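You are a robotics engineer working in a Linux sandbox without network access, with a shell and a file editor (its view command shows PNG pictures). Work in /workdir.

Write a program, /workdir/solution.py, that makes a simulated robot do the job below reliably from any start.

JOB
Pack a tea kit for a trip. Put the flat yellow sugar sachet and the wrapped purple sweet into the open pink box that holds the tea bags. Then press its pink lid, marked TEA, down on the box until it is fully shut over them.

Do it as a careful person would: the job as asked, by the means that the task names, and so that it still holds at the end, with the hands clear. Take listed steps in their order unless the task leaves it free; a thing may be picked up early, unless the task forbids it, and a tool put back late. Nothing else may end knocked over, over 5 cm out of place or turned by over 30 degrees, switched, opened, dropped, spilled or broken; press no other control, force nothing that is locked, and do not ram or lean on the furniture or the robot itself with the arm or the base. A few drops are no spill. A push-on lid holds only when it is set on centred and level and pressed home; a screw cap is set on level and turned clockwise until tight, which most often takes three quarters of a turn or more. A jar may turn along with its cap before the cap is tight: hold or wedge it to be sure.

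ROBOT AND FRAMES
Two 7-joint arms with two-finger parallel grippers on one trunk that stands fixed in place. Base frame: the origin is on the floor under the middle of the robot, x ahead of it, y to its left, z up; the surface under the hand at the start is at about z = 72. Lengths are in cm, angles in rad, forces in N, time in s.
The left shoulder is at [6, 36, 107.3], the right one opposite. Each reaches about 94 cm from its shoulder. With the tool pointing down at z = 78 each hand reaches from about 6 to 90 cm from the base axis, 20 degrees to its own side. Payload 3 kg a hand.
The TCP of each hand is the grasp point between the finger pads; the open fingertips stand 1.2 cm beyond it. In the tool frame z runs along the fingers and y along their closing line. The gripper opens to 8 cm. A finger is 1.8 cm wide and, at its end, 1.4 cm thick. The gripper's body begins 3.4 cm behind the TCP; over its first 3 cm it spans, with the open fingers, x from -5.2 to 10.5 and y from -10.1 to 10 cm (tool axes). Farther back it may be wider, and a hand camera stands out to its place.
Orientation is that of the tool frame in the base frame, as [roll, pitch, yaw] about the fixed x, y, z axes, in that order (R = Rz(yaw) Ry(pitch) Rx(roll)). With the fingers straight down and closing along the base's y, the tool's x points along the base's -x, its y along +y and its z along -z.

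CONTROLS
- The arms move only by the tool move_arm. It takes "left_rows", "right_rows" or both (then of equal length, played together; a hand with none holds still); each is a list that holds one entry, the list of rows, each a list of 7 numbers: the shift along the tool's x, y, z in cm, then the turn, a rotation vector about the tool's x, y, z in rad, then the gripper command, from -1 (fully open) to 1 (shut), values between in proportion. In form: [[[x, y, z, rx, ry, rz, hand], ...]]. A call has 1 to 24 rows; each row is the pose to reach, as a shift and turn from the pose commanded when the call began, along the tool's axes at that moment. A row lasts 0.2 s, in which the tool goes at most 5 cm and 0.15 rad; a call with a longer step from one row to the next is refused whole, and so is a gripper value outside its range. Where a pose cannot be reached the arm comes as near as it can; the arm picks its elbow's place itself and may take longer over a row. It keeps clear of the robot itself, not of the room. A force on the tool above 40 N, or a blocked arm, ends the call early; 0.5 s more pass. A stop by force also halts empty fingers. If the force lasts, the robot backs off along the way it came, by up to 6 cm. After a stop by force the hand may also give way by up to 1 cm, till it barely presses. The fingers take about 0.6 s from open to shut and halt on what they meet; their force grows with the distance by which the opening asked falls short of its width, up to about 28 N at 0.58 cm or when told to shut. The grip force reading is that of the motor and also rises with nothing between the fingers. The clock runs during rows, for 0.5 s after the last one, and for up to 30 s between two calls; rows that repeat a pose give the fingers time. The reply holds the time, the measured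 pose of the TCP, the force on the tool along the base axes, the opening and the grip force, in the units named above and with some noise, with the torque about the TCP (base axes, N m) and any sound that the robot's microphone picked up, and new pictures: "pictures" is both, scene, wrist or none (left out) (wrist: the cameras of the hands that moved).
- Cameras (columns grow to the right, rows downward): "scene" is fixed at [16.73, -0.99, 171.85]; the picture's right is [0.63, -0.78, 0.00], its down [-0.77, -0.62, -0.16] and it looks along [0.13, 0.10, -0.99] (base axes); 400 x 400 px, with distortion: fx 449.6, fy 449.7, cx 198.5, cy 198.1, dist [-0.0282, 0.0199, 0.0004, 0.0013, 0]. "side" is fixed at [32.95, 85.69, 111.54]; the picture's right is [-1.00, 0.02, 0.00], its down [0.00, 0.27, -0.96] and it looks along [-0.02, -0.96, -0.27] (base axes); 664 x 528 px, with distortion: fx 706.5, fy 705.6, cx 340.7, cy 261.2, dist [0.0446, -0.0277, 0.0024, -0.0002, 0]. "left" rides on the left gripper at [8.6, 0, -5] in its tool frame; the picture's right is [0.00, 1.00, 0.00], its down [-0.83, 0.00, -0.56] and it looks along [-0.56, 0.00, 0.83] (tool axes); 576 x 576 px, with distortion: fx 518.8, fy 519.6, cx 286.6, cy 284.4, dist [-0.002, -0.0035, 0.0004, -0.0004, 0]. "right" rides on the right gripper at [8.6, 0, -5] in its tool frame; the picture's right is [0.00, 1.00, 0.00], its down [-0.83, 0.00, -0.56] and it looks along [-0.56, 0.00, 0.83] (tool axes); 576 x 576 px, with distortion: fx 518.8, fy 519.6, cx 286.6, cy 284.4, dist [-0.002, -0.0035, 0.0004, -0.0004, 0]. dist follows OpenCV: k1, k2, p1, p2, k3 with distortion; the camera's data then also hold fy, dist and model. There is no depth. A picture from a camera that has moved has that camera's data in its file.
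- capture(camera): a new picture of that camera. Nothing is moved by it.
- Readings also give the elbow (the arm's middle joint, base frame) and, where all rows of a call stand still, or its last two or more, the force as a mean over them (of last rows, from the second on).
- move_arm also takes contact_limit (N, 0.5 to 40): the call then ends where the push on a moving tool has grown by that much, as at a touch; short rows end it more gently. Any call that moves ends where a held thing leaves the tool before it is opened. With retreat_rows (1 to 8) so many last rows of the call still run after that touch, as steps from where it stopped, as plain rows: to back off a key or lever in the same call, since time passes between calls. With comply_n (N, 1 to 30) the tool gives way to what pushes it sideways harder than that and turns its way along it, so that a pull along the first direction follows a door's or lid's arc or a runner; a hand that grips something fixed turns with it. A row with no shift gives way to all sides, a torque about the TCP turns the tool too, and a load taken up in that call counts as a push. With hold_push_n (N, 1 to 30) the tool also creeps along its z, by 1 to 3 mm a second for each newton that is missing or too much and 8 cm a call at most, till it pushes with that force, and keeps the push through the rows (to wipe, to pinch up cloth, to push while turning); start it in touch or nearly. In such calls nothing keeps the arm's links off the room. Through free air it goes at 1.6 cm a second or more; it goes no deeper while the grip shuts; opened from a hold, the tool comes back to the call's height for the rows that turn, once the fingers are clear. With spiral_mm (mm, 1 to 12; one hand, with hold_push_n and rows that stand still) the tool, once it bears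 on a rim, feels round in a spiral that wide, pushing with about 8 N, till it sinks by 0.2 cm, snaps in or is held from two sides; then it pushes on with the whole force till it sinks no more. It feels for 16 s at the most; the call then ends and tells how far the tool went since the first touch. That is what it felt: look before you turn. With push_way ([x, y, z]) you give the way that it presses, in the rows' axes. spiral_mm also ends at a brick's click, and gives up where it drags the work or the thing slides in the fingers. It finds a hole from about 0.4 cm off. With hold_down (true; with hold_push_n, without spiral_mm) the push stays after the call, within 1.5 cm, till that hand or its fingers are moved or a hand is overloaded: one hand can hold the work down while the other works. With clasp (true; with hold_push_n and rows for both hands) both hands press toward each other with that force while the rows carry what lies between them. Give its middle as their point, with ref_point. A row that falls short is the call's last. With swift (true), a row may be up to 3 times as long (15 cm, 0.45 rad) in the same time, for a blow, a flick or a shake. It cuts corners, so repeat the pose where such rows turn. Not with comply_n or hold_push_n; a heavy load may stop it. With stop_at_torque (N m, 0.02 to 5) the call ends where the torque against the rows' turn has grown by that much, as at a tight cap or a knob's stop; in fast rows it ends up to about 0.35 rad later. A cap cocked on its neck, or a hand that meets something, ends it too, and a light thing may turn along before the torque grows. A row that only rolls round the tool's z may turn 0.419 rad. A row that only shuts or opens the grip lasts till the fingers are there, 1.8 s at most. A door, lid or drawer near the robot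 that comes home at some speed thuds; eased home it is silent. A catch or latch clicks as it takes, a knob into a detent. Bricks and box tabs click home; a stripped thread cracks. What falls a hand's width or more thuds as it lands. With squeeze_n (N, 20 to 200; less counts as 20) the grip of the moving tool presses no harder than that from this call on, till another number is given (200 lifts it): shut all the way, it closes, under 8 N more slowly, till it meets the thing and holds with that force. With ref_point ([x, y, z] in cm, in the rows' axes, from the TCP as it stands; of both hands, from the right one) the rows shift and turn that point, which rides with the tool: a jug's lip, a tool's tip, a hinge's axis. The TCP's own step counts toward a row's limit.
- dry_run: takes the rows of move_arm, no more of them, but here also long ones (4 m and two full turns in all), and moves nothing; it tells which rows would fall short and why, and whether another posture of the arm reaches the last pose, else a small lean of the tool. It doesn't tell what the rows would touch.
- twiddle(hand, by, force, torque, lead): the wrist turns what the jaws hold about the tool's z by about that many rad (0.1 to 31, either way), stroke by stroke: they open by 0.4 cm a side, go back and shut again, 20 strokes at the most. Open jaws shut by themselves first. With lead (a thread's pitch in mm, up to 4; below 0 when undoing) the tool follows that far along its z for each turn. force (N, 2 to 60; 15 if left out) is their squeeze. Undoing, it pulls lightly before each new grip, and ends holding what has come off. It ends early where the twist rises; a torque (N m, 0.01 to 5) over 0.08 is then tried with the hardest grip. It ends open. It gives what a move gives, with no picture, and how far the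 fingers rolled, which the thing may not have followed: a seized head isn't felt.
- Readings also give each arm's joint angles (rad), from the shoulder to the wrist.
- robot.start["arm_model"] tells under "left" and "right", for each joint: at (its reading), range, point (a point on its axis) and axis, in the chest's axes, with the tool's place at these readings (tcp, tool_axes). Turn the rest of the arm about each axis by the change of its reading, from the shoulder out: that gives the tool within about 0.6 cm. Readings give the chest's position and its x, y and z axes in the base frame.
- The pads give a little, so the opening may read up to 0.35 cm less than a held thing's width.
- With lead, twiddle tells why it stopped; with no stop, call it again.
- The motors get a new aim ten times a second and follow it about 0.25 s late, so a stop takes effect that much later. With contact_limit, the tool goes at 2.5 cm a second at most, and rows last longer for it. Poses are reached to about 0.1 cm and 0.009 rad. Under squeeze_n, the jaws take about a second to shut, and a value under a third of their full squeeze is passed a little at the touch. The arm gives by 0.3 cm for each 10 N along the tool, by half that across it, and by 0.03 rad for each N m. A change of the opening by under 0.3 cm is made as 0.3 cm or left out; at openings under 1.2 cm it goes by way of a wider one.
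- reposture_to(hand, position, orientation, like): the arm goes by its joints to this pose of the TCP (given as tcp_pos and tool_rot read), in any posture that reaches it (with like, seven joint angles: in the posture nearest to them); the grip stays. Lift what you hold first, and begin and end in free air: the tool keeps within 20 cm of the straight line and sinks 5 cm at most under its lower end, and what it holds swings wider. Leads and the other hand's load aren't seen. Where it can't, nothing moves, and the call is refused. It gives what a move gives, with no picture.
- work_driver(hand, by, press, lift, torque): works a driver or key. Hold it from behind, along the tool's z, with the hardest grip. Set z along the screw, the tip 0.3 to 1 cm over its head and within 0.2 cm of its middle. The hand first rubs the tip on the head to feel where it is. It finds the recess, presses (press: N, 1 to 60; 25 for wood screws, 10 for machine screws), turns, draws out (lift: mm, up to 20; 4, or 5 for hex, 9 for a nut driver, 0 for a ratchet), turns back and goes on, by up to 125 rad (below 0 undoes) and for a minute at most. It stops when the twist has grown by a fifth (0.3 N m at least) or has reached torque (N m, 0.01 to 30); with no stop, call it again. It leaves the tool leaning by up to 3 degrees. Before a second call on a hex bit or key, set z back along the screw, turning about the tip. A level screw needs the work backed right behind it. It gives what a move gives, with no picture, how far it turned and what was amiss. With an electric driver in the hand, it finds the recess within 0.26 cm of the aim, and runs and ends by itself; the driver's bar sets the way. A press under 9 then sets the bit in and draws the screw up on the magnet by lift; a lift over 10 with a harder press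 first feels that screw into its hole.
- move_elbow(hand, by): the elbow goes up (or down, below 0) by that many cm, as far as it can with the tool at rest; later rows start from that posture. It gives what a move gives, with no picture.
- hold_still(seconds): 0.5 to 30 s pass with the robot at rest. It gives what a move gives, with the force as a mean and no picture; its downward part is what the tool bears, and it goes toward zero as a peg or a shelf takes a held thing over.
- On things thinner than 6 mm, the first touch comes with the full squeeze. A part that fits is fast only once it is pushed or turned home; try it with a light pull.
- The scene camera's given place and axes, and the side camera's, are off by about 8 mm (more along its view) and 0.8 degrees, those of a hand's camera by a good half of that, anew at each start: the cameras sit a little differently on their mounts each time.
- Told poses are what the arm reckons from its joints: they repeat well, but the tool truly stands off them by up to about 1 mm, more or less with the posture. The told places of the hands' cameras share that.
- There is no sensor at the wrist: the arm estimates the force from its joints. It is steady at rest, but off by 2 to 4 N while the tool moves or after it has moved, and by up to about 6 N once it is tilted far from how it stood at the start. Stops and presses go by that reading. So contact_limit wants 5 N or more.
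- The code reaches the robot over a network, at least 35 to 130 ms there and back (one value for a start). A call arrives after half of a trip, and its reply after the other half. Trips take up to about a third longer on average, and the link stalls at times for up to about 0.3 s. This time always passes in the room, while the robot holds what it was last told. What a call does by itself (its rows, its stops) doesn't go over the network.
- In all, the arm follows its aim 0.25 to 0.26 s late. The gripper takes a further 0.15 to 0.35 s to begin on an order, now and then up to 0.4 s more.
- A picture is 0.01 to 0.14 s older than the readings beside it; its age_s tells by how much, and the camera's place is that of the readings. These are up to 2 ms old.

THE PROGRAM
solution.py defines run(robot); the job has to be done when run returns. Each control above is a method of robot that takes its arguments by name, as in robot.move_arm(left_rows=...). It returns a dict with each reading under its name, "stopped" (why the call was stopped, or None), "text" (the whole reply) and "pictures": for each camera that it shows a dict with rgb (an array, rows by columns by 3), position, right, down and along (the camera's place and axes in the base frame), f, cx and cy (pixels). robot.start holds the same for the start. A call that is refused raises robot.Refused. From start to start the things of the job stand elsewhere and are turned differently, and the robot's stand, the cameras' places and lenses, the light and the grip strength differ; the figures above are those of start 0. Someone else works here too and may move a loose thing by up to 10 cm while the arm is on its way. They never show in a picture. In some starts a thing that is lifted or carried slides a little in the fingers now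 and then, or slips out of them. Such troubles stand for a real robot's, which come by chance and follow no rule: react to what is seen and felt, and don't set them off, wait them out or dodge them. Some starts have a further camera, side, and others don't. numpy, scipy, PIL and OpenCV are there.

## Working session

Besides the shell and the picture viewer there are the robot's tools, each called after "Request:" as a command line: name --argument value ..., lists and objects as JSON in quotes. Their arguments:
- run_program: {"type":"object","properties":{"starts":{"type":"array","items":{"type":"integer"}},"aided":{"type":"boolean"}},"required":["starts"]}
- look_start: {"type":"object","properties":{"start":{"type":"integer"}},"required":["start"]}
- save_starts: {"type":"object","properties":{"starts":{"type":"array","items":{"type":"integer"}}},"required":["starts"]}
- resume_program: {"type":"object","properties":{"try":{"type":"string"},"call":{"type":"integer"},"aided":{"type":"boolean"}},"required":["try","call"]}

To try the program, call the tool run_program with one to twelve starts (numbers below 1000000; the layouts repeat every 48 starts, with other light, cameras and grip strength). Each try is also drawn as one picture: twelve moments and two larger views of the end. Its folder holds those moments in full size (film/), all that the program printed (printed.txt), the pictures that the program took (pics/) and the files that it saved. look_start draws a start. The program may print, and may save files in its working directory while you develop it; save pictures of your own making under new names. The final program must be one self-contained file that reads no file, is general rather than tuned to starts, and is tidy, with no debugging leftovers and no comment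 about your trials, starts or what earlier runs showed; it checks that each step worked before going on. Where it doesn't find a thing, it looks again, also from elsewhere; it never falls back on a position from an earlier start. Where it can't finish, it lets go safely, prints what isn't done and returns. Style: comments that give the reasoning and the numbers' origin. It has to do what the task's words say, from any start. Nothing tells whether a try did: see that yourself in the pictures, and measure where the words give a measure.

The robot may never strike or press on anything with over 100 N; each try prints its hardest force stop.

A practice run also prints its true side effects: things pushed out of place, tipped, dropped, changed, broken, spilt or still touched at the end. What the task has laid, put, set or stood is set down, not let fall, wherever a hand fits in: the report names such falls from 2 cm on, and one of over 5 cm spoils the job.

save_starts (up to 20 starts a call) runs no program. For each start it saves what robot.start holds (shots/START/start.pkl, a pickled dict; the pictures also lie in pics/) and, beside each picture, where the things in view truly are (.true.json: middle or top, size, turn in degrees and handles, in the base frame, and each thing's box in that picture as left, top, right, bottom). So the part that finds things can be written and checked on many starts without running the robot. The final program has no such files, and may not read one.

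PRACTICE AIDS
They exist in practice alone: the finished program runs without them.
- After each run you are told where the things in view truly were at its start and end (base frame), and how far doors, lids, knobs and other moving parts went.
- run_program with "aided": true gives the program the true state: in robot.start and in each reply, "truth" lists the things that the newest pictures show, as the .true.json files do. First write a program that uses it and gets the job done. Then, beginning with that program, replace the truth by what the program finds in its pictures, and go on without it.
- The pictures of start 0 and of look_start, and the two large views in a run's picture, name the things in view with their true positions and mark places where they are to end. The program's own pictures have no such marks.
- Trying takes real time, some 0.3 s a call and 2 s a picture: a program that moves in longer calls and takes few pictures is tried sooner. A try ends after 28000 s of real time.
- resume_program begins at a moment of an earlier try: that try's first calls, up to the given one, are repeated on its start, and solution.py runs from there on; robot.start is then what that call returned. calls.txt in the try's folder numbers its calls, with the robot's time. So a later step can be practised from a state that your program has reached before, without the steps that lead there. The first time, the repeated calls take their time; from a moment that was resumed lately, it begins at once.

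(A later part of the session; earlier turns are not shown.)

Request:
run_program --starts '[24,66,2,20,13,31]' --aided true

```text
start 24: the program ran to its end; ended at 595 s after 317 calls; force stops 0; side effects: none; picture: runs/028_start24/film.png
truly, at the start (base frame, cm): yellow sugar sachet middle [40.0, -15.0, 72.3]; pink tea box top [30.7, 5.0, 72.3], turned 122.0 degrees; wrapped sweet middle [50.6, -16.7, 72.5], turned 57.0 degrees; pink tea box middle [30.7, 5.0, 74.3], turned 122.0 degrees; gold-banded cup middle [54.2, 22.8, 75.5], turned 165.0 degrees; lid middle [70.0, -36.0, 93.0], turned -90.0 degrees; pink tea box lid middle [39.0, 24.0, 72.5], turned -90.0 degrees; gold-banded cup middle [56.6, 12.6, 75.5], turned 175.0 degrees; pink sugar box lid middle [61.5, -10.0, 76.5], turned 28.0 degrees; pink sugar box middle [61.5, -10.0, 74.3], turned 28.0 degrees; water bottle middle [70.0, -36.0, 82.6], turned -90.0 degrees; tea bag middle [30.7, 5.0, 74.4]; sponge middle [57.0, -33.0, 73.6]; small paper scrap middle [70.4, 37.7, 72.1], its own corners [[69.9, 38.8, 72.1], [69.9, 36.6, 72.1], [70.9, 36.6, 72.1], [70.9, 38.8, 72.0]], 100% lying open; kettle base contact middle [81.5, -13.0, 74.6], slid to -0.0 (shut 0.0, open 0.4); black napkin holder middle [72.5, 6.5, 75.7], turned -140.0 degrees
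truly, at the end (base frame, cm): yellow sugar sachet middle [30.6, 4.8, 75.2]; pink tea box top [30.5, 4.9, 72.3], turned 122.0 degrees; wrapped sweet middle [30.9, 2.4, 75.0], turned -12.0 degrees; pink tea box middle [30.5, 4.9, 74.3], turned 122.0 degrees; teaspoon middle [60.0, -51.0, 72.7], turned 3.0 degrees; teaspoon middle [59.0, -46.0, 72.7], turned -1.0 degrees; lid middle [70.0, -36.0, 93.0], turned -90.0 degrees; sponge middle [57.0, -33.0, 73.6]; water bottle middle [70.0, -36.0, 82.6], turned -90.0 degrees; clear zip bag middle [68.1, 80.5, 72.9]; paper napkin middle [67.7, 80.3, 72.5], its own corners [[63.2, 85.7, 72.4], [64.9, 74.0, 72.5], [72.2, 75.0, 72.5], [70.6, 86.7, 72.5]], 100% lying open
truly, parts that move: kettle base contact slides from 0 (shut) to 4 (open) mm: -0 at the start, -0 to -0 on the way, -0 at the end
shift sachet [ 1.9 -4.1]
S: the sachet is no longer where it was.
shift box [-3.2 -4.4]
S: the box is no longer where it was.
shift sweet [-7.4 -0.2]
S: the sweet is no longer where it was.
shift box [1.2 9.9]
S: the box is no longer where it was.
shift lid [ 5.9 -0.8]
S: the lid is no longer where it was.
shift box [-2.  -0.4]
S: the box is no longer where it was.
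Done: the sachet and the sweet are in the tea box and its lid is shut.

start 66: the program ran to its end; ended at 657 s after 346 calls; force stops 0; side effects: none; picture: runs/028_start66/film.png
truly, at the start (base frame, cm): yellow sugar sachet middle [40.0, -5.0, 72.3]; pink tea box top [32.9, 13.6, 72.3], turned -169.0 degrees; wrapped sweet middle [50.9, 14.7, 72.5], turned 138.0 degrees; pink tea box middle [32.9, 13.6, 74.3], turned -169.0 degrees; pink sugar box lid middle [61.5, 0.0, 76.5], turned 28.0 degrees; pink sugar box middle [61.5, 0.0, 74.3], turned 28.0 degrees; pink tea box lid middle [39.0, 34.0, 72.5], turned -90.0 degrees; gold-banded cup middle [54.2, 32.9, 75.5], turned 165.0 degrees; sponge middle [57.0, -23.0, 73.6]; tea bag middle [32.9, 13.6, 74.4]; water bottle middle [70.0, -26.0, 82.6], turned -90.0 degrees; gold-banded cup middle [56.6, 22.6, 75.5], turned 175.0 degrees; black napkin holder middle [72.5, 16.5, 75.7], turned -140.0 degrees; kettle base contact middle [81.5, -3.0, 74.6], slid to -0.0 (shut 0.0, open 0.4); black kettle base middle [81.5, -3.0, 73.2], turned -90.0 degrees; small paper scrap middle [70.4, 47.7, 72.1], its own corners [[69.9, 48.8, 72.1], [69.9, 46.6, 72.1], [70.9, 46.6, 72.1], [70.9, 48.8, 72.0]], 100% lying open
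truly, at the end (base frame, cm): yellow sugar sachet middle [32.9, 13.6, 75.1]; pink tea box top [32.9, 13.6, 72.3], turned -169.0 degrees; wrapped sweet middle [30.4, 14.2, 75.0], turned 57.0 degrees; pink tea box middle [32.9, 13.6, 74.3], turned -169.0 degrees; gold-banded cup middle [54.2, 32.9, 75.5], turned 165.0 degrees; teaspoon middle [60.0, -41.0, 72.7], turned 3.0 degrees; teaspoon middle [59.0, -36.0, 72.7], turned -1.0 degrees
truly, parts that move: kettle base contact slides from 0 (shut) to 4 (open) mm: -0 at the start, -0 to -0 on the way, -0 at the end
shift sachet [4.7 1.9]
S: the sachet is no longer where it was.
shift box [-0.1 -3.6]
S: the box is no longer where it was.
shift sweet [-0.8  3.1]
S: the sweet is no longer where it was.
S: the sweet has to be laid down and taken anew.
shift box [ 3.  -5.8]
S: the box is no longer where it was.
shift lid [0.7 1.9]
S: the lid is no longer where it was.
shift box [3.4 3.3]
S: the box is no longer where it was.
Done: the sachet and the sweet are in the tea box and its lid is shut.

start 2: the program ran to its end; ended at 611 s after 321 calls; force stops 0; side effects: none; picture: runs/028_start2/film.png
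truly, at the start (base frame, cm): yellow sugar sachet middle [40.0, -10.0, 72.3]; pink tea box top [41.4, 9.0, 72.3], turned -66.0 degrees; wrapped sweet middle [35.4, -21.9, 72.5], turned -34.0 degrees; pink tea box middle [41.4, 9.0, 74.3], turned -66.0 degrees; lid middle [70.0, -31.0, 93.0], turned -90.0 degrees; water bottle middle [70.0, -31.0, 82.6], turned -90.0 degrees; sponge middle [57.0, -28.0, 73.6]; pink sugar box lid middle [61.5, -5.0, 76.5], turned 28.0 degrees; gold-banded cup middle [54.2, 27.8, 75.5], turned 165.0 degrees; teaspoon middle [59.0, -41.0, 72.7], turned -1.0 degrees; pink sugar box middle [61.5, -5.0, 74.3], turned 28.0 degrees; gold-banded cup middle [56.6, 17.6, 75.5], turned 175.0 degrees; black kettle base cord middle [82.4, -29.6, 72.9]; teaspoon middle [60.0, -46.0, 72.7], turned 3.0 degrees; pink tea box lid middle [39.0, 29.0, 72.5], turned -90.0 degrees; kettle base contact middle [81.5, -8.0, 74.6], slid to -0.0 (shut 0.0, open 0.4)
truly, at the end (base frame, cm): yellow sugar sachet middle [41.1, 8.9, 75.2]; pink tea box top [41.2, 9.0, 72.3], turned -66.0 degrees; wrapped sweet middle [41.3, 6.3, 74.8], turned -13.0 degrees; pink tea box middle [41.2, 9.0, 74.3], turned -66.0 degrees; teaspoon middle [60.0, -46.0, 72.7], turned 3.0 degrees; teaspoon middle [59.0, -41.0, 72.7], turned -1.0 degrees; gold-banded cup middle [54.2, 27.8, 75.5], turned 165.0 degrees
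truly, parts that move: kettle base contact slides from 0 (shut) to 4 (open) mm: -0 at the start, -0 to -0 on the way, -0 at the end; socket switch turns from 0 (shut) to 14 (open) degrees: 0 at the start, 0 to 0 on the way, 0 at the end
shift sachet [-9.6 -2.4]
S: the sachet is no longer where it was.
shift box [-3.4 -6. ]
S: the box is no longer where it was.
shift sweet [ 3. -7.]
S: the sweet is no longer where it was.
shift box [ 6.4 -0.3]
S: the box is no longer where it was.
shift lid [-8.1 -2.6]
S: the lid had to be pushed free first.
shift box [-0.7  3.6]
S: the box is no longer where it was.
Done: the sachet and the sweet are in the tea box and its lid is shut.

start 20: the program ran to its end; ended at 647 s after 366 calls; force stops 0; side effects: none; picture: runs/028_start20/film.png
truly, at the start (base frame, cm): yellow sugar sachet middle [35.0, -5.0, 72.3]; pink tea box top [23.8, 21.3, 72.3], turned -69.0 degrees; wrapped sweet middle [43.6, -5.9, 72.5], turned -57.0 degrees; pink tea box middle [23.8, 21.3, 74.3], turned -69.0 degrees; gold-banded cup middle [49.2, 32.9, 75.5], turned 165.0 degrees; lid middle [65.0, -26.0, 93.0], turned -90.0 degrees; pink sugar box lid middle [56.5, 0.0, 76.5], turned 28.0 degrees; pink tea box lid middle [34.0, 34.0, 72.5], turned -90.0 degrees; pink sugar box middle [56.5, 0.0, 74.3], turned 28.0 degrees; small paper scrap middle [65.4, 47.7, 72.1], its own corners [[64.9, 48.8, 72.1], [64.9, 46.6, 72.1], [65.9, 46.6, 72.1], [65.9, 48.8, 72.0]], 100% lying open; gold-banded cup middle [51.6, 22.6, 75.5], turned 175.0 degrees; kettle base contact middle [76.5, -3.0, 74.6], slid to -0.0 (shut 0.0, open 0.4); water bottle middle [65.0, -26.0, 82.6], turned -90.0 degrees; black kettle base middle [76.5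, -3.0, 73.2], turned -90.0 degrees; black napkin holder middle [67.5, 16.5, 75.7], turned -140.0 degrees; sponge middle [52.0, -23.0, 73.6]
truly, at the end (base frame, cm): yellow sugar sachet middle [23.8, 21.5, 75.1]; pink tea box top [23.8, 21.6, 72.3], turned -69.0 degrees; wrapped sweet middle [23.3, 19.7, 75.4], turned -4.0 degrees; pink tea box middle [23.8, 21.6, 74.3], turned -69.0 degrees; gold-banded cup middle [49.2, 32.9, 75.5], turned 165.0 degrees; small paper scrap middle [65.4, 47.7, 72.1], its own corners [[64.9, 48.8, 72.1], [64.9, 46.6, 72.1], [65.9, 46.6, 72.1], [65.9, 48.8, 72.0]], 100% lying open; teaspoon middle [54.0, -36.0, 72.7], turned -1.0 degrees; lid middle [65.0, -26.0, 93.0], turned -90.0 degrees
truly, parts that move: kettle base contact slides from 0 (shut) to 4 (open) mm: -0 at the start, -0 to -0 on the way, -0 at the end
shift sachet [-1.5 -9.8]
S: the sachet is no longer where it was.
shift box [-1.8  2.3]
S: the box is no longer where it was.
shift sweet [-2.4 -3.5]
S: the sweet is no longer where it was.
shift box [-4.3 -2. ]
S: the box is no longer where it was.
shift lid [ 2.9 -4.8]
S: the lid had to be pushed free first.
shift box [-5.5 -7.9]
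S: the right arm was stopped: stopped in row 3 (right ha
S: the box is no longer where it was.
S: the right arm was stopped: stopped in row 2 (right ha
Done: the sachet and the sweet are in the tea box and its lid is shut.

start 13: the program ran to its end; ended at 786 s after 428 calls; force stops 0; side effects: tea box was pushed out of place; picture: runs/028_start13/film.png
truly, at the start (base frame, cm): yellow sugar sachet middle [55.0, -15.0, 72.3]; pink tea box top [60.5, -3.4, 72.3], turned -10.0 degrees; wrapped sweet middle [54.2, -27.3, 72.5], turned 98.0 degrees; pink tea box middle [60.5, -3.4, 74.3], turned -10.0 degrees; pink tea box lid middle [54.0, 24.0, 72.5], turned -90.0 degrees; sponge middle [72.0, -33.0, 73.6]; tea bag middle [60.5, -3.4, 74.4]; gold-banded cup middle [69.2, 22.8, 75.5], turned 165.0 degrees; gold-banded cup middle [71.6, 12.6, 75.5], turned 175.0 degrees; tea bag middle [60.5, -3.4, 73.6]; water bottle middle [85.0, -36.0, 82.6], turned -90.0 degrees; teaspoon middle [74.0, -46.0, 72.7], turned -1.0 degrees; teaspoon middle [75.0, -51.0, 72.7], turned 3.0 degrees; pink sugar box lid middle [76.5, -10.0, 76.5], turned 28.0 degrees; pink sugar box middle [76.5, -10.0, 74.3], turned 28.0 degrees
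truly, at the end (base frame, cm): yellow sugar sachet middle [56.4, -14.6, 75.2]; pink tea box top [56.5, -14.5, 72.3], turned -9.0 degrees; wrapped sweet middle [58.7, -15.9, 74.9], turned 32.0 degrees; pink tea box middle [56.5, -14.5, 74.3], turned -9.0 degrees
truly, parts that move: kettle base contact slides from 0 (shut) to 4 (open) mm: -0 at the start, -0 to -0 on the way, -0 at the end
shift sachet [-0.3 -3.9]
S: the sachet is no longer where it was.
shift box [-1.8  1.8]
S: the box is no longer where it was.
shift sweet [-3.9  0.7]
S: the sweet is no longer where it was.
shift box [-2.9  6.7]
S: the box is no longer where it was.
shift lid [-3.9  1.2]
S: the lid is no longer where it was.
shift box [ 4.6 -0.5]
S: the box is no longer where it was.
S: the lid is not fully shut.
S: the lid is no longer where it was.
S: the box is no longer where it was.
S: the tea box is nowhere to be seen.
S: the tea box is nowhere to be seen.
Not done: the sachet is not known to be packed; the sweet is not known to be packed; the tea box is not shut.

start 31: the program ran to its end; ended at 589 s after 314 calls; force stops 0; side effects: none; picture: runs/028_start31/film.png
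truly, at the start (base frame, cm): yellow sugar sachet middle [35.0, -15.0, 72.3]; pink tea box top [35.5, 10.2, 72.3], turned -132.0 degrees; wrapped sweet middle [28.1, -22.5, 72.5], turned 137.0 degrees; pink tea box middle [35.5, 10.2, 74.3], turned -132.0 degrees; lid middle [65.0, -36.0, 93.0], turned -90.0 degrees; water bottle middle [65.0, -36.0, 82.6], turned -90.0 degrees; gold-banded cup middle [49.2, 22.8, 75.5], turned 165.0 degrees; gold-banded cup middle [51.6, 12.6, 75.5], turned 175.0 degrees; pink sugar box lid middle [56.5, -10.0, 76.5], turned 28.0 degrees; kettle base contact middle [76.5, -13.0, 74.6], slid to -0.0 (shut 0.0, open 0.4); sponge middle [52.0, -33.0, 73.6]; tea bag middle [35.5, 10.2, 74.4]; pink tea box lid middle [34.0, 24.0, 72.5], turned -90.0 degrees; black kettle base plug middle [82.3, -43.0, 80.5], turned -90.0 degrees; pink sugar box middle [56.5, -10.0, 74.3], turned 28.0 degrees; black napkin holder middle [67.5, 6.5, 75.7], turned -140.0 degrees
truly, at the end (base frame, cm): yellow sugar sachet middle [35.2, 10.4, 75.1]; pink tea box top [35.3, 10.4, 72.3], turned -132.0 degrees; wrapped sweet middle [33.2, 9.7, 75.3], turned 104.0 degrees; pink tea box middle [35.3, 10.4, 74.3], turned -132.0 degrees; teaspoon middle [55.0, -51.0, 72.7], turned 3.0 degrees; lid middle [65.0, -36.0, 93.0], turned -90.0 degrees; teaspoon middle [54.0, -46.0, 72.7], turned -1.0 degrees; water bottle middle [65.0, -36.0, 82.6], turned -90.0 degrees; sponge middle [52.0, -33.0, 73.6]; small paper scrap middle [65.4, 37.7, 72.1], its own corners [[64.9, 38.8, 72.1], [64.9, 36.6, 72.1], [65.9, 36.6, 72.1], [65.9, 38.8, 72.0]], 100% lying open
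truly, parts that move: kettle base contact slides from 0 (shut) to 4 (open) mm: -0 at the start, -0 to -0 on the way, -0 at the end; socket switch turns from 0 (shut) to 14 (open) degrees: 0 at the start, 0 to 0 on the way, 0 at the end
shift sachet [-5.1 -7.7]
S: the sachet is no longer where it was.
shift box [0.6 4.1]
S: the box is no longer where it was.
shift sweet [-9.3  1.3]
S: the sweet is no longer where it was.
shift box [8.6 2.6]
S: the box is no longer where it was.
shift lid [-2.   3.3]
S: the lid is no longer where it was.
shift box [5.1 5.6]
S: the box is no longer where it was.
Done: the sachet and the sweet are in the tea box and its lid is shut.
```

```bash
cd /workdir; ls; ls runs | tail -20; grep fingertips runs/02[458]*/dbg.txt; wc -l src/*.py
```

```text
__pycache__
pics
runs
shots
solution.py
src
start0
tmp
tools
024_start11
024_start2
024_start24
024_start3
024_start5
024_start66
025_start11
025_start2
025_start24
025_start3
025_start5
025_start66
026_start28
027_start28
028_start13
028_start2
028_start20
028_start24
028_start31
028_start66
runs/024_start24/dbg.txt:  fingertips True 0.07 False
runs/025_start11/dbg.txt:  fingertips True 0.02 False
runs/025_start24/dbg.txt:  fingertips True 0.06 False
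runs/025_start3/dbg.txt:  fingertips True 0.02 False
runs/025_start5/dbg.txt:  fingertips True 0.05 False
runs/028_start13/dbg.txt:  fingertips False 0.05 False
runs/028_start2/dbg.txt:  fingertips True 0.04 False
runs/028_start20/dbg.txt:  fingertips True 0.06 False
runs/028_start24/dbg.txt:  fingertips True 0.07 False
runs/028_start31/dbg.txt:  fingertips True 0.09 False
runs/028_start66/dbg.txt:  fingertips True 0.08 False
  100 src/a_head.py
  428 src/b_vision.py
  186 src/c_arm.py
  505 src/d_job.py
 1219 total
```

```bash
cd /workdir; sed -n 1,420p src/d_job.py
```

```text
# ----------------------------------------------------------------------- job

LOOKOUT = TABLE + 23.0          # the hand camera sees 13 cm to each side from here
HOVER = TABLE + 10.0            # fingertips 1.8 over the cups
# The underside of a carried thing passes 1 cm over the cups, or over the box if no cup is near its way.
HIGH_CARRY, LOW_CARRY = TABLE + 8.0, TABLE + RIM + 1.0
NEAR_BOX = 12.0                 # within this of its middle, the lid or the sachet may touch the box
TRIES = 12

# The fingertips' height over the table. Low gives the pads most of a thing's
# side; high lets the hand's body, 4.6 above them, pass over the shut sugar box.
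LOW_TIPS, HIGH_TIPS = 0.18, 0.55
SACHET_PINCH = 1.3              # holds the soft, 1.7 wide sachet with under 2 N; more would crush it
# What the pads read with a thing between them. The sweet is 1.1 thick, 1.85 wide and 3.6 long.
GRIP_WIDTHS = {SACHET: (0.7, 2.2), SWEET: (0.7, 4.0), LID: (6.95, 7.75)}

# Grasps as a shift along the thing and a turn against it. Up to 0.9 rad the
# closing fingers turn a small thing into line. The others are a last resort.
GRASPS = {
    SACHET: [(0, turn) for turn in (0, -0.3, 0.3)] + [(shift, 0) for shift in (-2.0, 2.0, -3.5, 3.5)],
    SWEET: [(0, turn) for turn in (0, -0.25, 0.25, -0.5, 0.5, -0.9, 0.9, -1.25, 1.25, np.pi / 2)],
    LID: [(shift, 0) for shift in (0, -1.5, 1.5, -2.8, 2.8)],
}

# Where things go, in the box's frame. The sachet only fits along a diagonal;
# the sweet goes on the tea bags beside it, with the fingers clear of the walls.
# The tea bags reach up to 2.8 and the sachet on them to 3.5.
IN_BOX = {SACHET: upright(0, 0, 2.9, np.radians(30)), SWEET: upright(-1.45, 0.75, 3.4, np.radians(62))}


class NotFound(Setback):
    """A search of the whole table was in vain."""


def opening_for(name, turn):
    """Wide enough to pass a thing that lies askew, with 0.4 to spare on each side."""
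    if name == LID:
        return WIDE_OPEN
    return 2.0 * abs(np.cos(turn)) + 3.6 * abs(np.sin(turn)) + 0.8


class Job:
    def __init__(self, robot):
        self.robot = robot
        self.arms = [Arm(robot, "left"), Arm(robot, "right")]
        self.arm = None             # the one at work; the other is parked
        self.places = {}            # where each thing was last seen
        self.first_seen = {}        # (x, y) at which each thing was first found
        self.holding = None         # the name of the thing in the hand
        self.held = None            # its pose in the hand's frame
        self.pinch = SACHET_PINCH
        self.off_slope = False      # whether it was taken off a slope, and so may hang askew
        self.around = None          # the surroundings from which it was taken
        self.failed = []            # hand poses that met something or missed
        self.contents = set()       # what has been seen in the box; None if that may have changed
        self.box_views = []         # the pictures in which it was seen

    def use(self, arm):
        for other in self.arms:
            if other is not arm:
                other.park()
        self.arm = arm

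    def arm_for(self, where):
        """The arm that reaches this place and the box with most ease, else the one nearer its own."""
        box = self.places.get(BOX, where)

        def merit(arm):
            there = arm.room(where[:2, 3])
            both = min(there, arm.room(box[:2, 3]))
            staying = (arm is self.arm) * (6.0 if apart(where, box) < NEAR_BOX else 2.0)
            return min(both, 6.0) + staying if both > 0 else there - 100.0
        return max(self.arms, key=merit)

    def off_table(self, spots):
        """How far spots lie outside the area that is known to be table.

        Its edge does not show against the dark floor, but it must reach round the things that stood on it.
        """
        known = np.array(list(self.first_seen.values()))
        return np.maximum(np.maximum(known.min(0) - spots, spots - known.max(0) - [8.0, 0.0]), 0).max(-1)

    # ------------------------------------------------------------ looking

    def look(self, lifted=True):
        """A hand camera picture. A held thing is checked anew in each, as it may slide or slip out."""
        shot, hand, name = self.arm.look(), self.arm.at, self.holding
        if name is None:
            return shot
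        held = self.held
        if name == LID:
            # Over the box only half of its outline shows, so a new fit has to be clearly the better one.
            _, unmoved = fit(LID, shot, hand @ held, [1e-6] * 6, (2,))
            where, support = fit(LID, shot, hand @ held, IN_HAND, (40, 20, 8, 3, 2))
            held = np.linalg.inv(hand) @ where if support > max(unmoved + 0.08, 0.4) else held
            print("   held lid", step_of(np.linalg.inv(hand) @ where).round(3), round(unmoved, 2), round(support, 2), self.arm.width)  #DBG
        else:
            seen = held_by_mark(name, shot, hand, held, lifted)
            # The sweet shows in the pads' reading, but the soft sachet has to be seen.
            held = seen if seen is not None or name == SACHET else held
        if held is None or not GRIP_WIDTHS[name][0] < self.arm.width < GRIP_WIDTHS[name][1]:
            self.let_go()           # of whatever else the fingers may have caught
            raise Setback(f"the {name} is not in the fingers")
        self.held = held
        shot.hidden = ndimage.binary_dilation(shot.region(apply(hand @ held, SHAPES[name])), iterations=10)
        return shot

    def guesses(self, name):
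        """Places worth a close look: the last known, the scene camera's, then a hand camera's sweep."""
        if name in self.places:
            yield self.places[name]
        self.use(None)
        scene = Shot(self.robot.capture(camera="scene")["pictures"]["scene"])
        for other in {SACHET, SWEET, LID} - {name} - set(self.places):
            for where in spot(other, scene)[:1]:
                self.places[other] = where
        yield from spot(name, scene)[:3]
        if name != BOX:             # the scene camera misses what lies on or against the box
            yield from (self.places[BOX] @ upright(0, y, 0, 0) for y in (5, -5))
        for arm in self.arms:
            for distance, heading in ((36, 0.2), (40, 0.7), (45, 1.1), (62, 0.7), (60, 0.25)):
                self.use(arm)
                arm.fly(arm.from_polar(distance, -heading * arm.sign, TABLE + 32.0, arm.sign * np.pi / 4))
                yield from spot(name, arm.look())[:2]

    def find(self, name, arm=None):
        """Returns a picture from over the thing, in which it has been recognised and measured."""
        for where in self.guesses(name):
            for _ in range(3):
                self.use(arm or self.arm_for(where))
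                self.arm.fly(self.arm.above(where, LOOKOUT, 5.0))
                shot = self.look()
                guess, where = where, measure(name, shot, where)
                if where is None and name == LID:       # fallen on or against the box, it is known by its label
                    labels = spot_marks(LID, shot, TABLE + 3.0)
                    where = nearest([label for label in labels if apart(label, self.places[BOX]) < NEAR_BOX], guess)
                print("  look", name, self.arm.side, guess[:2, 3].round(2), None if where is None else (where[:3, 3].round(2), np.degrees(yaw_of(where)).round(1)))  #DBG
                if where is None:
                    break
                if apart(where, guess) < 3.5:           # else it may be cut off by the picture's border
                    self.places[name] = where
                    self.first_seen.setdefault(name, where[:2, 3])
                    return shot
        raise NotFound(f"the {name} is nowhere to be seen")

    def calibrate(self, arm):
        """Find the hand camera's mounting error from views of the box all round the wrist's range."""
        # An arm that only hands something over may not reach the box; the lid serves as well.
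        name = LID if arm.room(self.places[BOX][:2, 3]) < -3.0 else BOX
        self.find(name, arm)
        target, shots = self.places[name], []
        distance, heading = arm.polar(target)[:2]
        for twist, z, shift in ((-1.3, 14, (3, -3)), (-0.4, 10, (0, 0)), (0.5, 20, (5, 1)), (1.4, 11, (1, 2))):
            view = arm.from_polar(distance, heading, TABLE + z, twist) @ upright(*shift, 0, 0)
            arm.travel(arm.within_ring(view), HOVER)
            shots.append(arm.look())

        def placing(numbers, shot):
            shift = shot.camera @ np.linalg.inv(shot.camera @ offset(numbers[3:]))
            return shift @ target @ upright(numbers[0], numbers[1], 0, numbers[2])

        # The task gives about 0.5 cm and 0.01 rad for the mounting error.
        numbers, support = fit_edges(name, shots, placing, [2, 2, 0.3] + [0.5] * 3 + [0.01] * 3,
                                     (45, 30, 15, 6, 3, 2))
        print("  calib", arm.side, numbers.round(3), np.round(support, 2))  #DBG
        if min(support) < 0.5:
            raise Setback(f"the views of the {name} do not agree")
        arm.mount, arm.calibrated = arm.mount @ offset(numbers[3:]), True
        print('  mount', arm.side, step_of(arm.mount).round(5).tolist())  #DBG
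        self.places[name] = target @ upright(numbers[0], numbers[1], 0, numbers[2])

    def views_round(self, name):
        """Pictures of a thing from four sides, by the calibrated camera of the arm that is to handle it."""
        shots = [self.find(name)]
        arm = self.arm_for(self.places[name])
        if arm is not self.arm or not arm.calibrated:
            if not arm.calibrated:
                self.calibrate(arm)
            shots = [self.find(name, arm)]
        first = arm.polar(arm.at)[3]
        for twist in sorted(wrap(first + np.pi / 2 * np.arange(1, 4)), key=lambda twist: -twist * np.sign(first)):
            view = arm.from_polar(*arm.polar(self.places[name])[:2], LOOKOUT, np.clip(twist, -2.5, 2.5))
            arm.fly(arm.within_ring(view @ upright(3.0, 0, 0, 0)))
            shots.append(arm.look())
        return shots

    def survey(self, name):
        """Find how a thing lies, which after a slip need not be flat on the table, and what is round it."""
        shots = self.views_round(name)
        guess = self.places[name]
        flat = [measure(LID, shot, guess) for shot in shots] if name == LID else []
        where = nearest([where for where in flat if where is not None], guess)
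        if where is None:
            where = locate(name, shots, guess)
        print("  survey", name, None if where is None else (where[:3, 3].round(2), np.degrees(yaw_of(where)).round(1)), sum(w is not None for w in flat))  #DBG
        if where is None:
            raise Setback(f"the views of the {name} do not agree")
        if name == LID and where[2, 3] > ON_BOX and apart(where, self.places[BOX]) > 6.0:
            raise NotFound("the lid in view belongs to another box")
        self.places[name] = where if where[2, 3] > TABLE + 0.7 else at_height(where, TABLE)
        if apart(where, self.places[BOX]) < NEAR_BOX:           # a fall or a push may have shifted that
            box, support = max((fit(BOX, shot, self.places[BOX]) for shot in shots), key=lambda result: result[1])
            print("  box beside", step_of(np.linalg.inv(self.places[BOX]) @ box).round(2), round(support, 2))  #DBG
            if support > 0.5:
                self.places[BOX] = upright(*box[:2, 3], TABLE, yaw_of(box))
        self.around = Surroundings(name, self.places[name], self.places[BOX], shots, self.box_views)

    def look_again(self, name):
        """Measure a thing on the table from where the hand is; someone may have moved it."""
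        before = self.places[name]
        where = measure(name, self.look(), before, 0.5)
        print("  again", name, None if where is None else step_of(np.linalg.inv(before) @ where)[[0, 1, 5]].round(3))  #DBG
        if where is not None:
            self.places[name] = where
        if where is None or apart(where, before) > 1.0 or abs(wrap(yaw_of(where) - yaw_of(before))) > 0.3:
            raise Setback(f"the {name} is no longer where it was")
        return where

    def check_box(self):
        """Measure the box in a picture that also shows the held thing, so their errors cancel."""
        shot, before = self.look(), self.places[BOX]
        where, support = fit(BOX, shot, before)
        print("   box", step_of(np.linalg.inv(before) @ where).round(3), round(support, 2))  #DBG
        if support < 0.5:
            self.contents = None            # so that it is looked for and into again
            raise Setback("the box is no longer where it was")
        self.places[BOX] = upright(*where[:2, 3], TABLE, yaw_of(where))

    def is_packed(self, name):
        if self.contents is None:
            self.box_views = self.views_round(BOX)
            self.contents = {thing for thing in IN_BOX if lies_inside(thing, self.box_views, self.places[BOX])}
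        return name in self.contents

    # ------------------------------------------------------------ picking

    def drawbacks(self, hand):
        """What speaks against a hand pose, in cm of clearance: a twisted wrist, or failures there."""
        twist = abs(self.arm.polar(hand)[3])
        failures = sum(abs(step_of(np.linalg.inv(hand) @ old)[[0, 1, 5]] / [1, 1, 0.15]).max() < 1
                       for old in self.failed)
        return 0.02 * twist + 10.0 * (twist > 2.6) + 0.3 * failures

    def choose_grasp(self, name):
        """The plainest grasp with room for the hand: its merit, its pose in the thing's frame, its opening."""
        where, options = self.places[name], []
        above_all = ON_BOX if name == LID else TABLE + 2.5       # on or in the box, the fingers feel their way
        for (shift, turn), flip in product(GRASPS[name], (0, np.pi)):
            grasp, opening = upright(shift, 0, 0, turn + flip), opening_for(name, turn)
            gap = self.around.clearance(where @ grasp, opening) if where[2, 3] < above_all else np.inf
            merit = min(gap, 0.4) - 0.05 * abs(shift) - 0.25 * abs(turn) - self.drawbacks(where @ grasp)
            options.append((merit, grasp, opening))
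        return max(options, key=lambda option: option[0])

    def choose_push(self, name):
        """The push along one of a thing's axes that best frees it: the hand's first and last pose, or None."""
        around, where, options = self.around, self.places[name], []
        half = SHAPES[name][:, :2].max(0)
        for quarter, side, twist, length in product(range(4), (0, -0.7, 0.7), np.pi / 2 * np.arange(4), (3, 5, 7, 9, 11)):
            way, rear = where @ upright(0, 0, 0, quarter * np.pi / 2), half[quarter % 2]
            path = [way @ upright(x - rear, side, 0, twist) for x in np.linspace(-2.3, length - 1.2, 4)]
            gap = min(*(around.clearance(hand, 0.0) for hand in path),
                      around.gap(around.to_any, way, 0, length + rear, 0, 0))
            end = way @ upright(length, 0, 0, -quarter * np.pi / 2)
            freed = around.room_for(name, end)          # the fingers need 3
            merit = (5 * (min(gap, 0.4) - self.drawbacks(path[0])) + 4 * min(freed, 0.5) + min(freed, 3.2)
                     - 0.15 * length - abs(side) - 3 * self.off_table(end[:2, 3]))
            if gap > -0.1:
                options.append((merit, path[0], path[-1]))
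        print("  push", len(options), *[(round(o[0], 2), o[1][:2, 3].round(1), o[2][:2, 3].round(1)) for o in sorted(options, key=lambda o: -o[0])[:1]])  #DBG
        return max(options, key=lambda option: option[0])[1:] if options else None

    def push_free(self, name, first, last):
        arm = self.arm
        # A leaning lid is met just under its middle.
        z = FINGERTIP + max(self.places[name][2, 3] - 0.3, TABLE + (LOW_TIPS if name == SACHET else HIGH_TIPS))
        self.failed.append(first)
        arm.opening = 0.0
        arm.travel(at_height(first, HOVER), HOVER)
        arm.move(at_height(first, z), 0.2, contact_limit=TOUCH)
        arm.move(at_height(last, z), 0.3, contact_limit=TOUCH)
        arm.move(at_height(last @ offset(step_of(np.linalg.inv(last) @ first) * 0.1), z + 0.3))
        arm.rise_to(HOVER, 1.0)
        self.places[name] = pose(self.places[name][:3, 3] + 0.8 * (last - first)[:3, 3], self.places[name][:3, :3])

    def pick(self, name):
        self.survey(name)
        arm, base = self.arm, self.places[name][2, 3]
        merit, grasp, opening = self.choose_grasp(name)
        print("  grasp", step_of(grasp)[[0, 5]].round(2), round(merit, 2))  #DBG
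        leaning = name == LID and TABLE < base < ON_BOX
        push = self.choose_push(name) if merit < (0.15 if leaning else -0.4) else None
        if push:
            self.push_free(name, *push)
            raise Setback(f"the {name} had to be pushed free first")

        arm.opening = opening
        arm.travel(at_height(self.places[name] @ grasp, HOVER), HOVER)
        if base == TABLE:
            arm.move(at_height(self.look_again(name) @ grasp, TABLE + 6.3), 1.0, contact_limit=TOUCH)
            arm.settle(at_height(self.look_again(name) @ grasp, TABLE + 6.3), 0.1)
        hand = self.places[name] @ grasp
        self.failed.append(hand)            # until it has proved good
        arm.move(at_height(hand, base + 3.0 + 1.5 * leaning), 0.4, contact_limit=TOUCH)
        arm.settle(at_height(hand, base + 3.0 + 1.5 * leaning), 0.06 if name == LID else 0.1)
        if base == TABLE:
            low_things = [self.places[thing] for thing in (BOX, LID) if thing in self.places]
            tips = HIGH_TIPS if name == SWEET and self.around.overhangs(hand, low_things) else LOW_TIPS
            if arm.feel(TABLE + FINGERTIP + tips, 0.2) and arm.at[2, 3] > TABLE + FINGERTIP + HIGH_TIPS + 0.1:
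                raise Setback(f"something is in the way beside the {name}")
        elif arm.feel(base + FINGERTIP - (1.0 if leaning else 0.3), 0.05):      # what it lies on may stop the fingers
            arm.rise_to(arm.at[2, 3] + 0.1)
        arm.grip(self.pinch if name == SACHET else 0.0, squeeze_n=20)
        if name == SACHET:
            # The jaws land up to 0.2 narrower than asked. An order that far from their
            # width, or from the last order, would make them move again and let go.
            arm.opening = (arm.opening + arm.width) / 2
            self.pinch = np.clip(arm.width - 0.05, 1.0, self.pinch)         # the sachet keeps the dent
        print("  grip", arm.width, arm.reading("gripper_force"), arm.at[:3, 3].round(2))  #DBG
        self.holding, self.held = name, upright(-grasp[0, 3] * grasp[0, 0], 0, base - arm.at[2, 3], 0)
        self.off_slope = leaning or (name == SACHET and base > TABLE)
        self.look(lifted=False)
        arm.rise_to(arm.at[2, 3] + 1.0, 0.5)
        self.look()
        self.failed.pop()

    def hand_for(self, place):
        """The level hand pose that has the held thing over a place, with its lowest point at that height."""
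        lowest = apply(self.held, SHAPES[self.holding] * [1, 1, 0])[:, 2].min()
        return at_height(place @ np.linalg.inv(levelled(self.held)), place[2, 3] - lowest)

    def carry_to(self, place):
        """Carry the held thing to over a place; returns that place, turned the way the wrist prefers."""
        arm, around = self.arm, self.around
        if abs(arm.polar(self.hand_for(place))[3]) > np.pi / 2:
            place = place @ upright(0, 0, 0, np.pi)
        goal = self.hand_for(at_height(place, LOW_CARRY))
        # The lid and the fingers on it reach 5.7 from its middle.
        gap = min(around.gap(around.to_tall, hand @ self.held, 0, 0, 0, 0) for hand in arm.swing(goal, 0))
        print("  carry", round(gap, 1))  #DBG
        # Hanging askew by 0.5 rad, an end of the lid or the sachet is 2.5 lower than its middle.
        height = (HIGH_CARRY if gap < 6.7 else LOW_CARRY) + 2.5 * self.off_slope
        goal = self.hand_for(at_height(place, height))
        arm.travel(goal, goal[2, 3])
        return place

    def let_go(self):
        arm, name = self.arm, self.holding
        self.places[name] = upright(*(arm.at @ self.held)[:2, 3], TABLE, yaw_of(arm.at))
        self.holding = None
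        if name in IN_BOX and apart(self.places[name], self.places[BOX]) < NEAR_BOX:
            self.contents = None
        arm.grip(min(arm.width + 0.7, WIDE_OPEN))
        arm.rise_to(max(arm.at[2, 3] + 2.0, TABLE + 7.0), 1.0)

    def free_place(self):
        """A place near the held thing's last, where any grasp has room and one arm reaches it and the box."""
        arm, around, origin = self.arm, self.around, self.places[self.holding]
        spots, box = around.spots, self.places[BOX][:2, 3]
        onward = np.max([np.minimum(other.room(spots), other.room(box) + 3.0) for other in self.arms], 0)
        # The hand's body reaches 10.5 from its middle, the lid with the fingers 7.
        margin = np.min([around.to_tall - 10.5, around.to_any - 7.0, arm.room(spots), onward], 0)
        merit = (np.minimum(margin, 2.5) - 0.02 * np.linalg.norm(spots - origin[:2, 3], axis=-1)
                 - 10 * self.off_table(spots))
        for spot in spots[::4, ::4].reshape(-1, 2)[np.argsort(-merit[::4, ::4], None)[:1000]]:
            place = upright(*spot, TABLE, yaw_of(origin))
            if min(around.room_for(self.holding, place), around.clearance(self.hand_for(place), arm.width + 0.7)) > 0.3:
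                print("  aside", spot.round(1), merit.max().round(2))  #DBG
                return place
        return at_height(origin, TABLE)

    def lay_aside(self, at_once=False):
        """Set the held thing down at a free place or, if the way there is barred, right where it is."""
        arm = self.arm
        place = at_height(levelled(arm.at @ self.held), TABLE) if at_once else self.carry_to(self.free_place())
        self.look()
        if not arm.feel(self.hand_for(place)[2, 3] + 1.0, 0.3):
            arm.feel(self.hand_for(place)[2, 3] + 0.05, 0.05)
        self.let_go()

    def fetch(self, name):
        """End up holding a thing squarely, in a hand that reaches the box."""
        self.pick(name)
        by_its_ends = name == SWEET and self.arm.width > 2.2
        askew = self.off_slope or by_its_ends or tilt_of(self.held) > 0.1
        # Beside the sweet, the fingers have only 0.4 to spare at the box's wall.
        off_middle = abs(self.held[0, 3]) > (0.4 if name == SWEET else 1.2)
        if askew or off_middle or self.arm.room(self.places[BOX][:2, 3]) < 0:
            raise Setback(f"the {name} has to be laid down and taken anew")

    # ------------------------------------------------------------ packing

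    def line_up(self, place, heights, within):
        """Bring the held thing over a place in the box's frame, measuring again at each height."""
        arm = self.arm
        place = np.linalg.inv(self.places[BOX]) @ self.carry_to(self.places[BOX] @ place)
        for height in heights:
            self.check_box()
            goal = at_height(self.places[BOX] @ place, TABLE + height) @ np.linalg.inv(self.held)
            arm.move(goal, 1.0, contact_limit=TOUCH)
        arm.settle(goal, within)
        return place

    def pack(self, name):
        if self.is_packed(name):
            return
        self.fetch(name)
        arm = self.arm
        self.line_up(IN_BOX[name], (RIM + 1.0, RIM + 1.0), 0.06)
        z = TABLE + IN_BOX[name][2, 3] - self.held[2, 3]
        if arm.feel(z, 0.25) and arm.at[2, 3] > z + 0.45:       # on the rim, the sweet stops 0.7 short
            raise Setback(f"the {name} caught on the box")
        print("  down", arm.at[:3, 3].round(2), arm.reading("ft_force"))  #DBG
        self.check_box()
        self.let_go()
        if not self.is_packed(name):
            raise Setback(f"the {name} does not lie inside the box")

    def shut(self):
        for name in IN_BOX:         # does nothing unless one of them has come out again
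```

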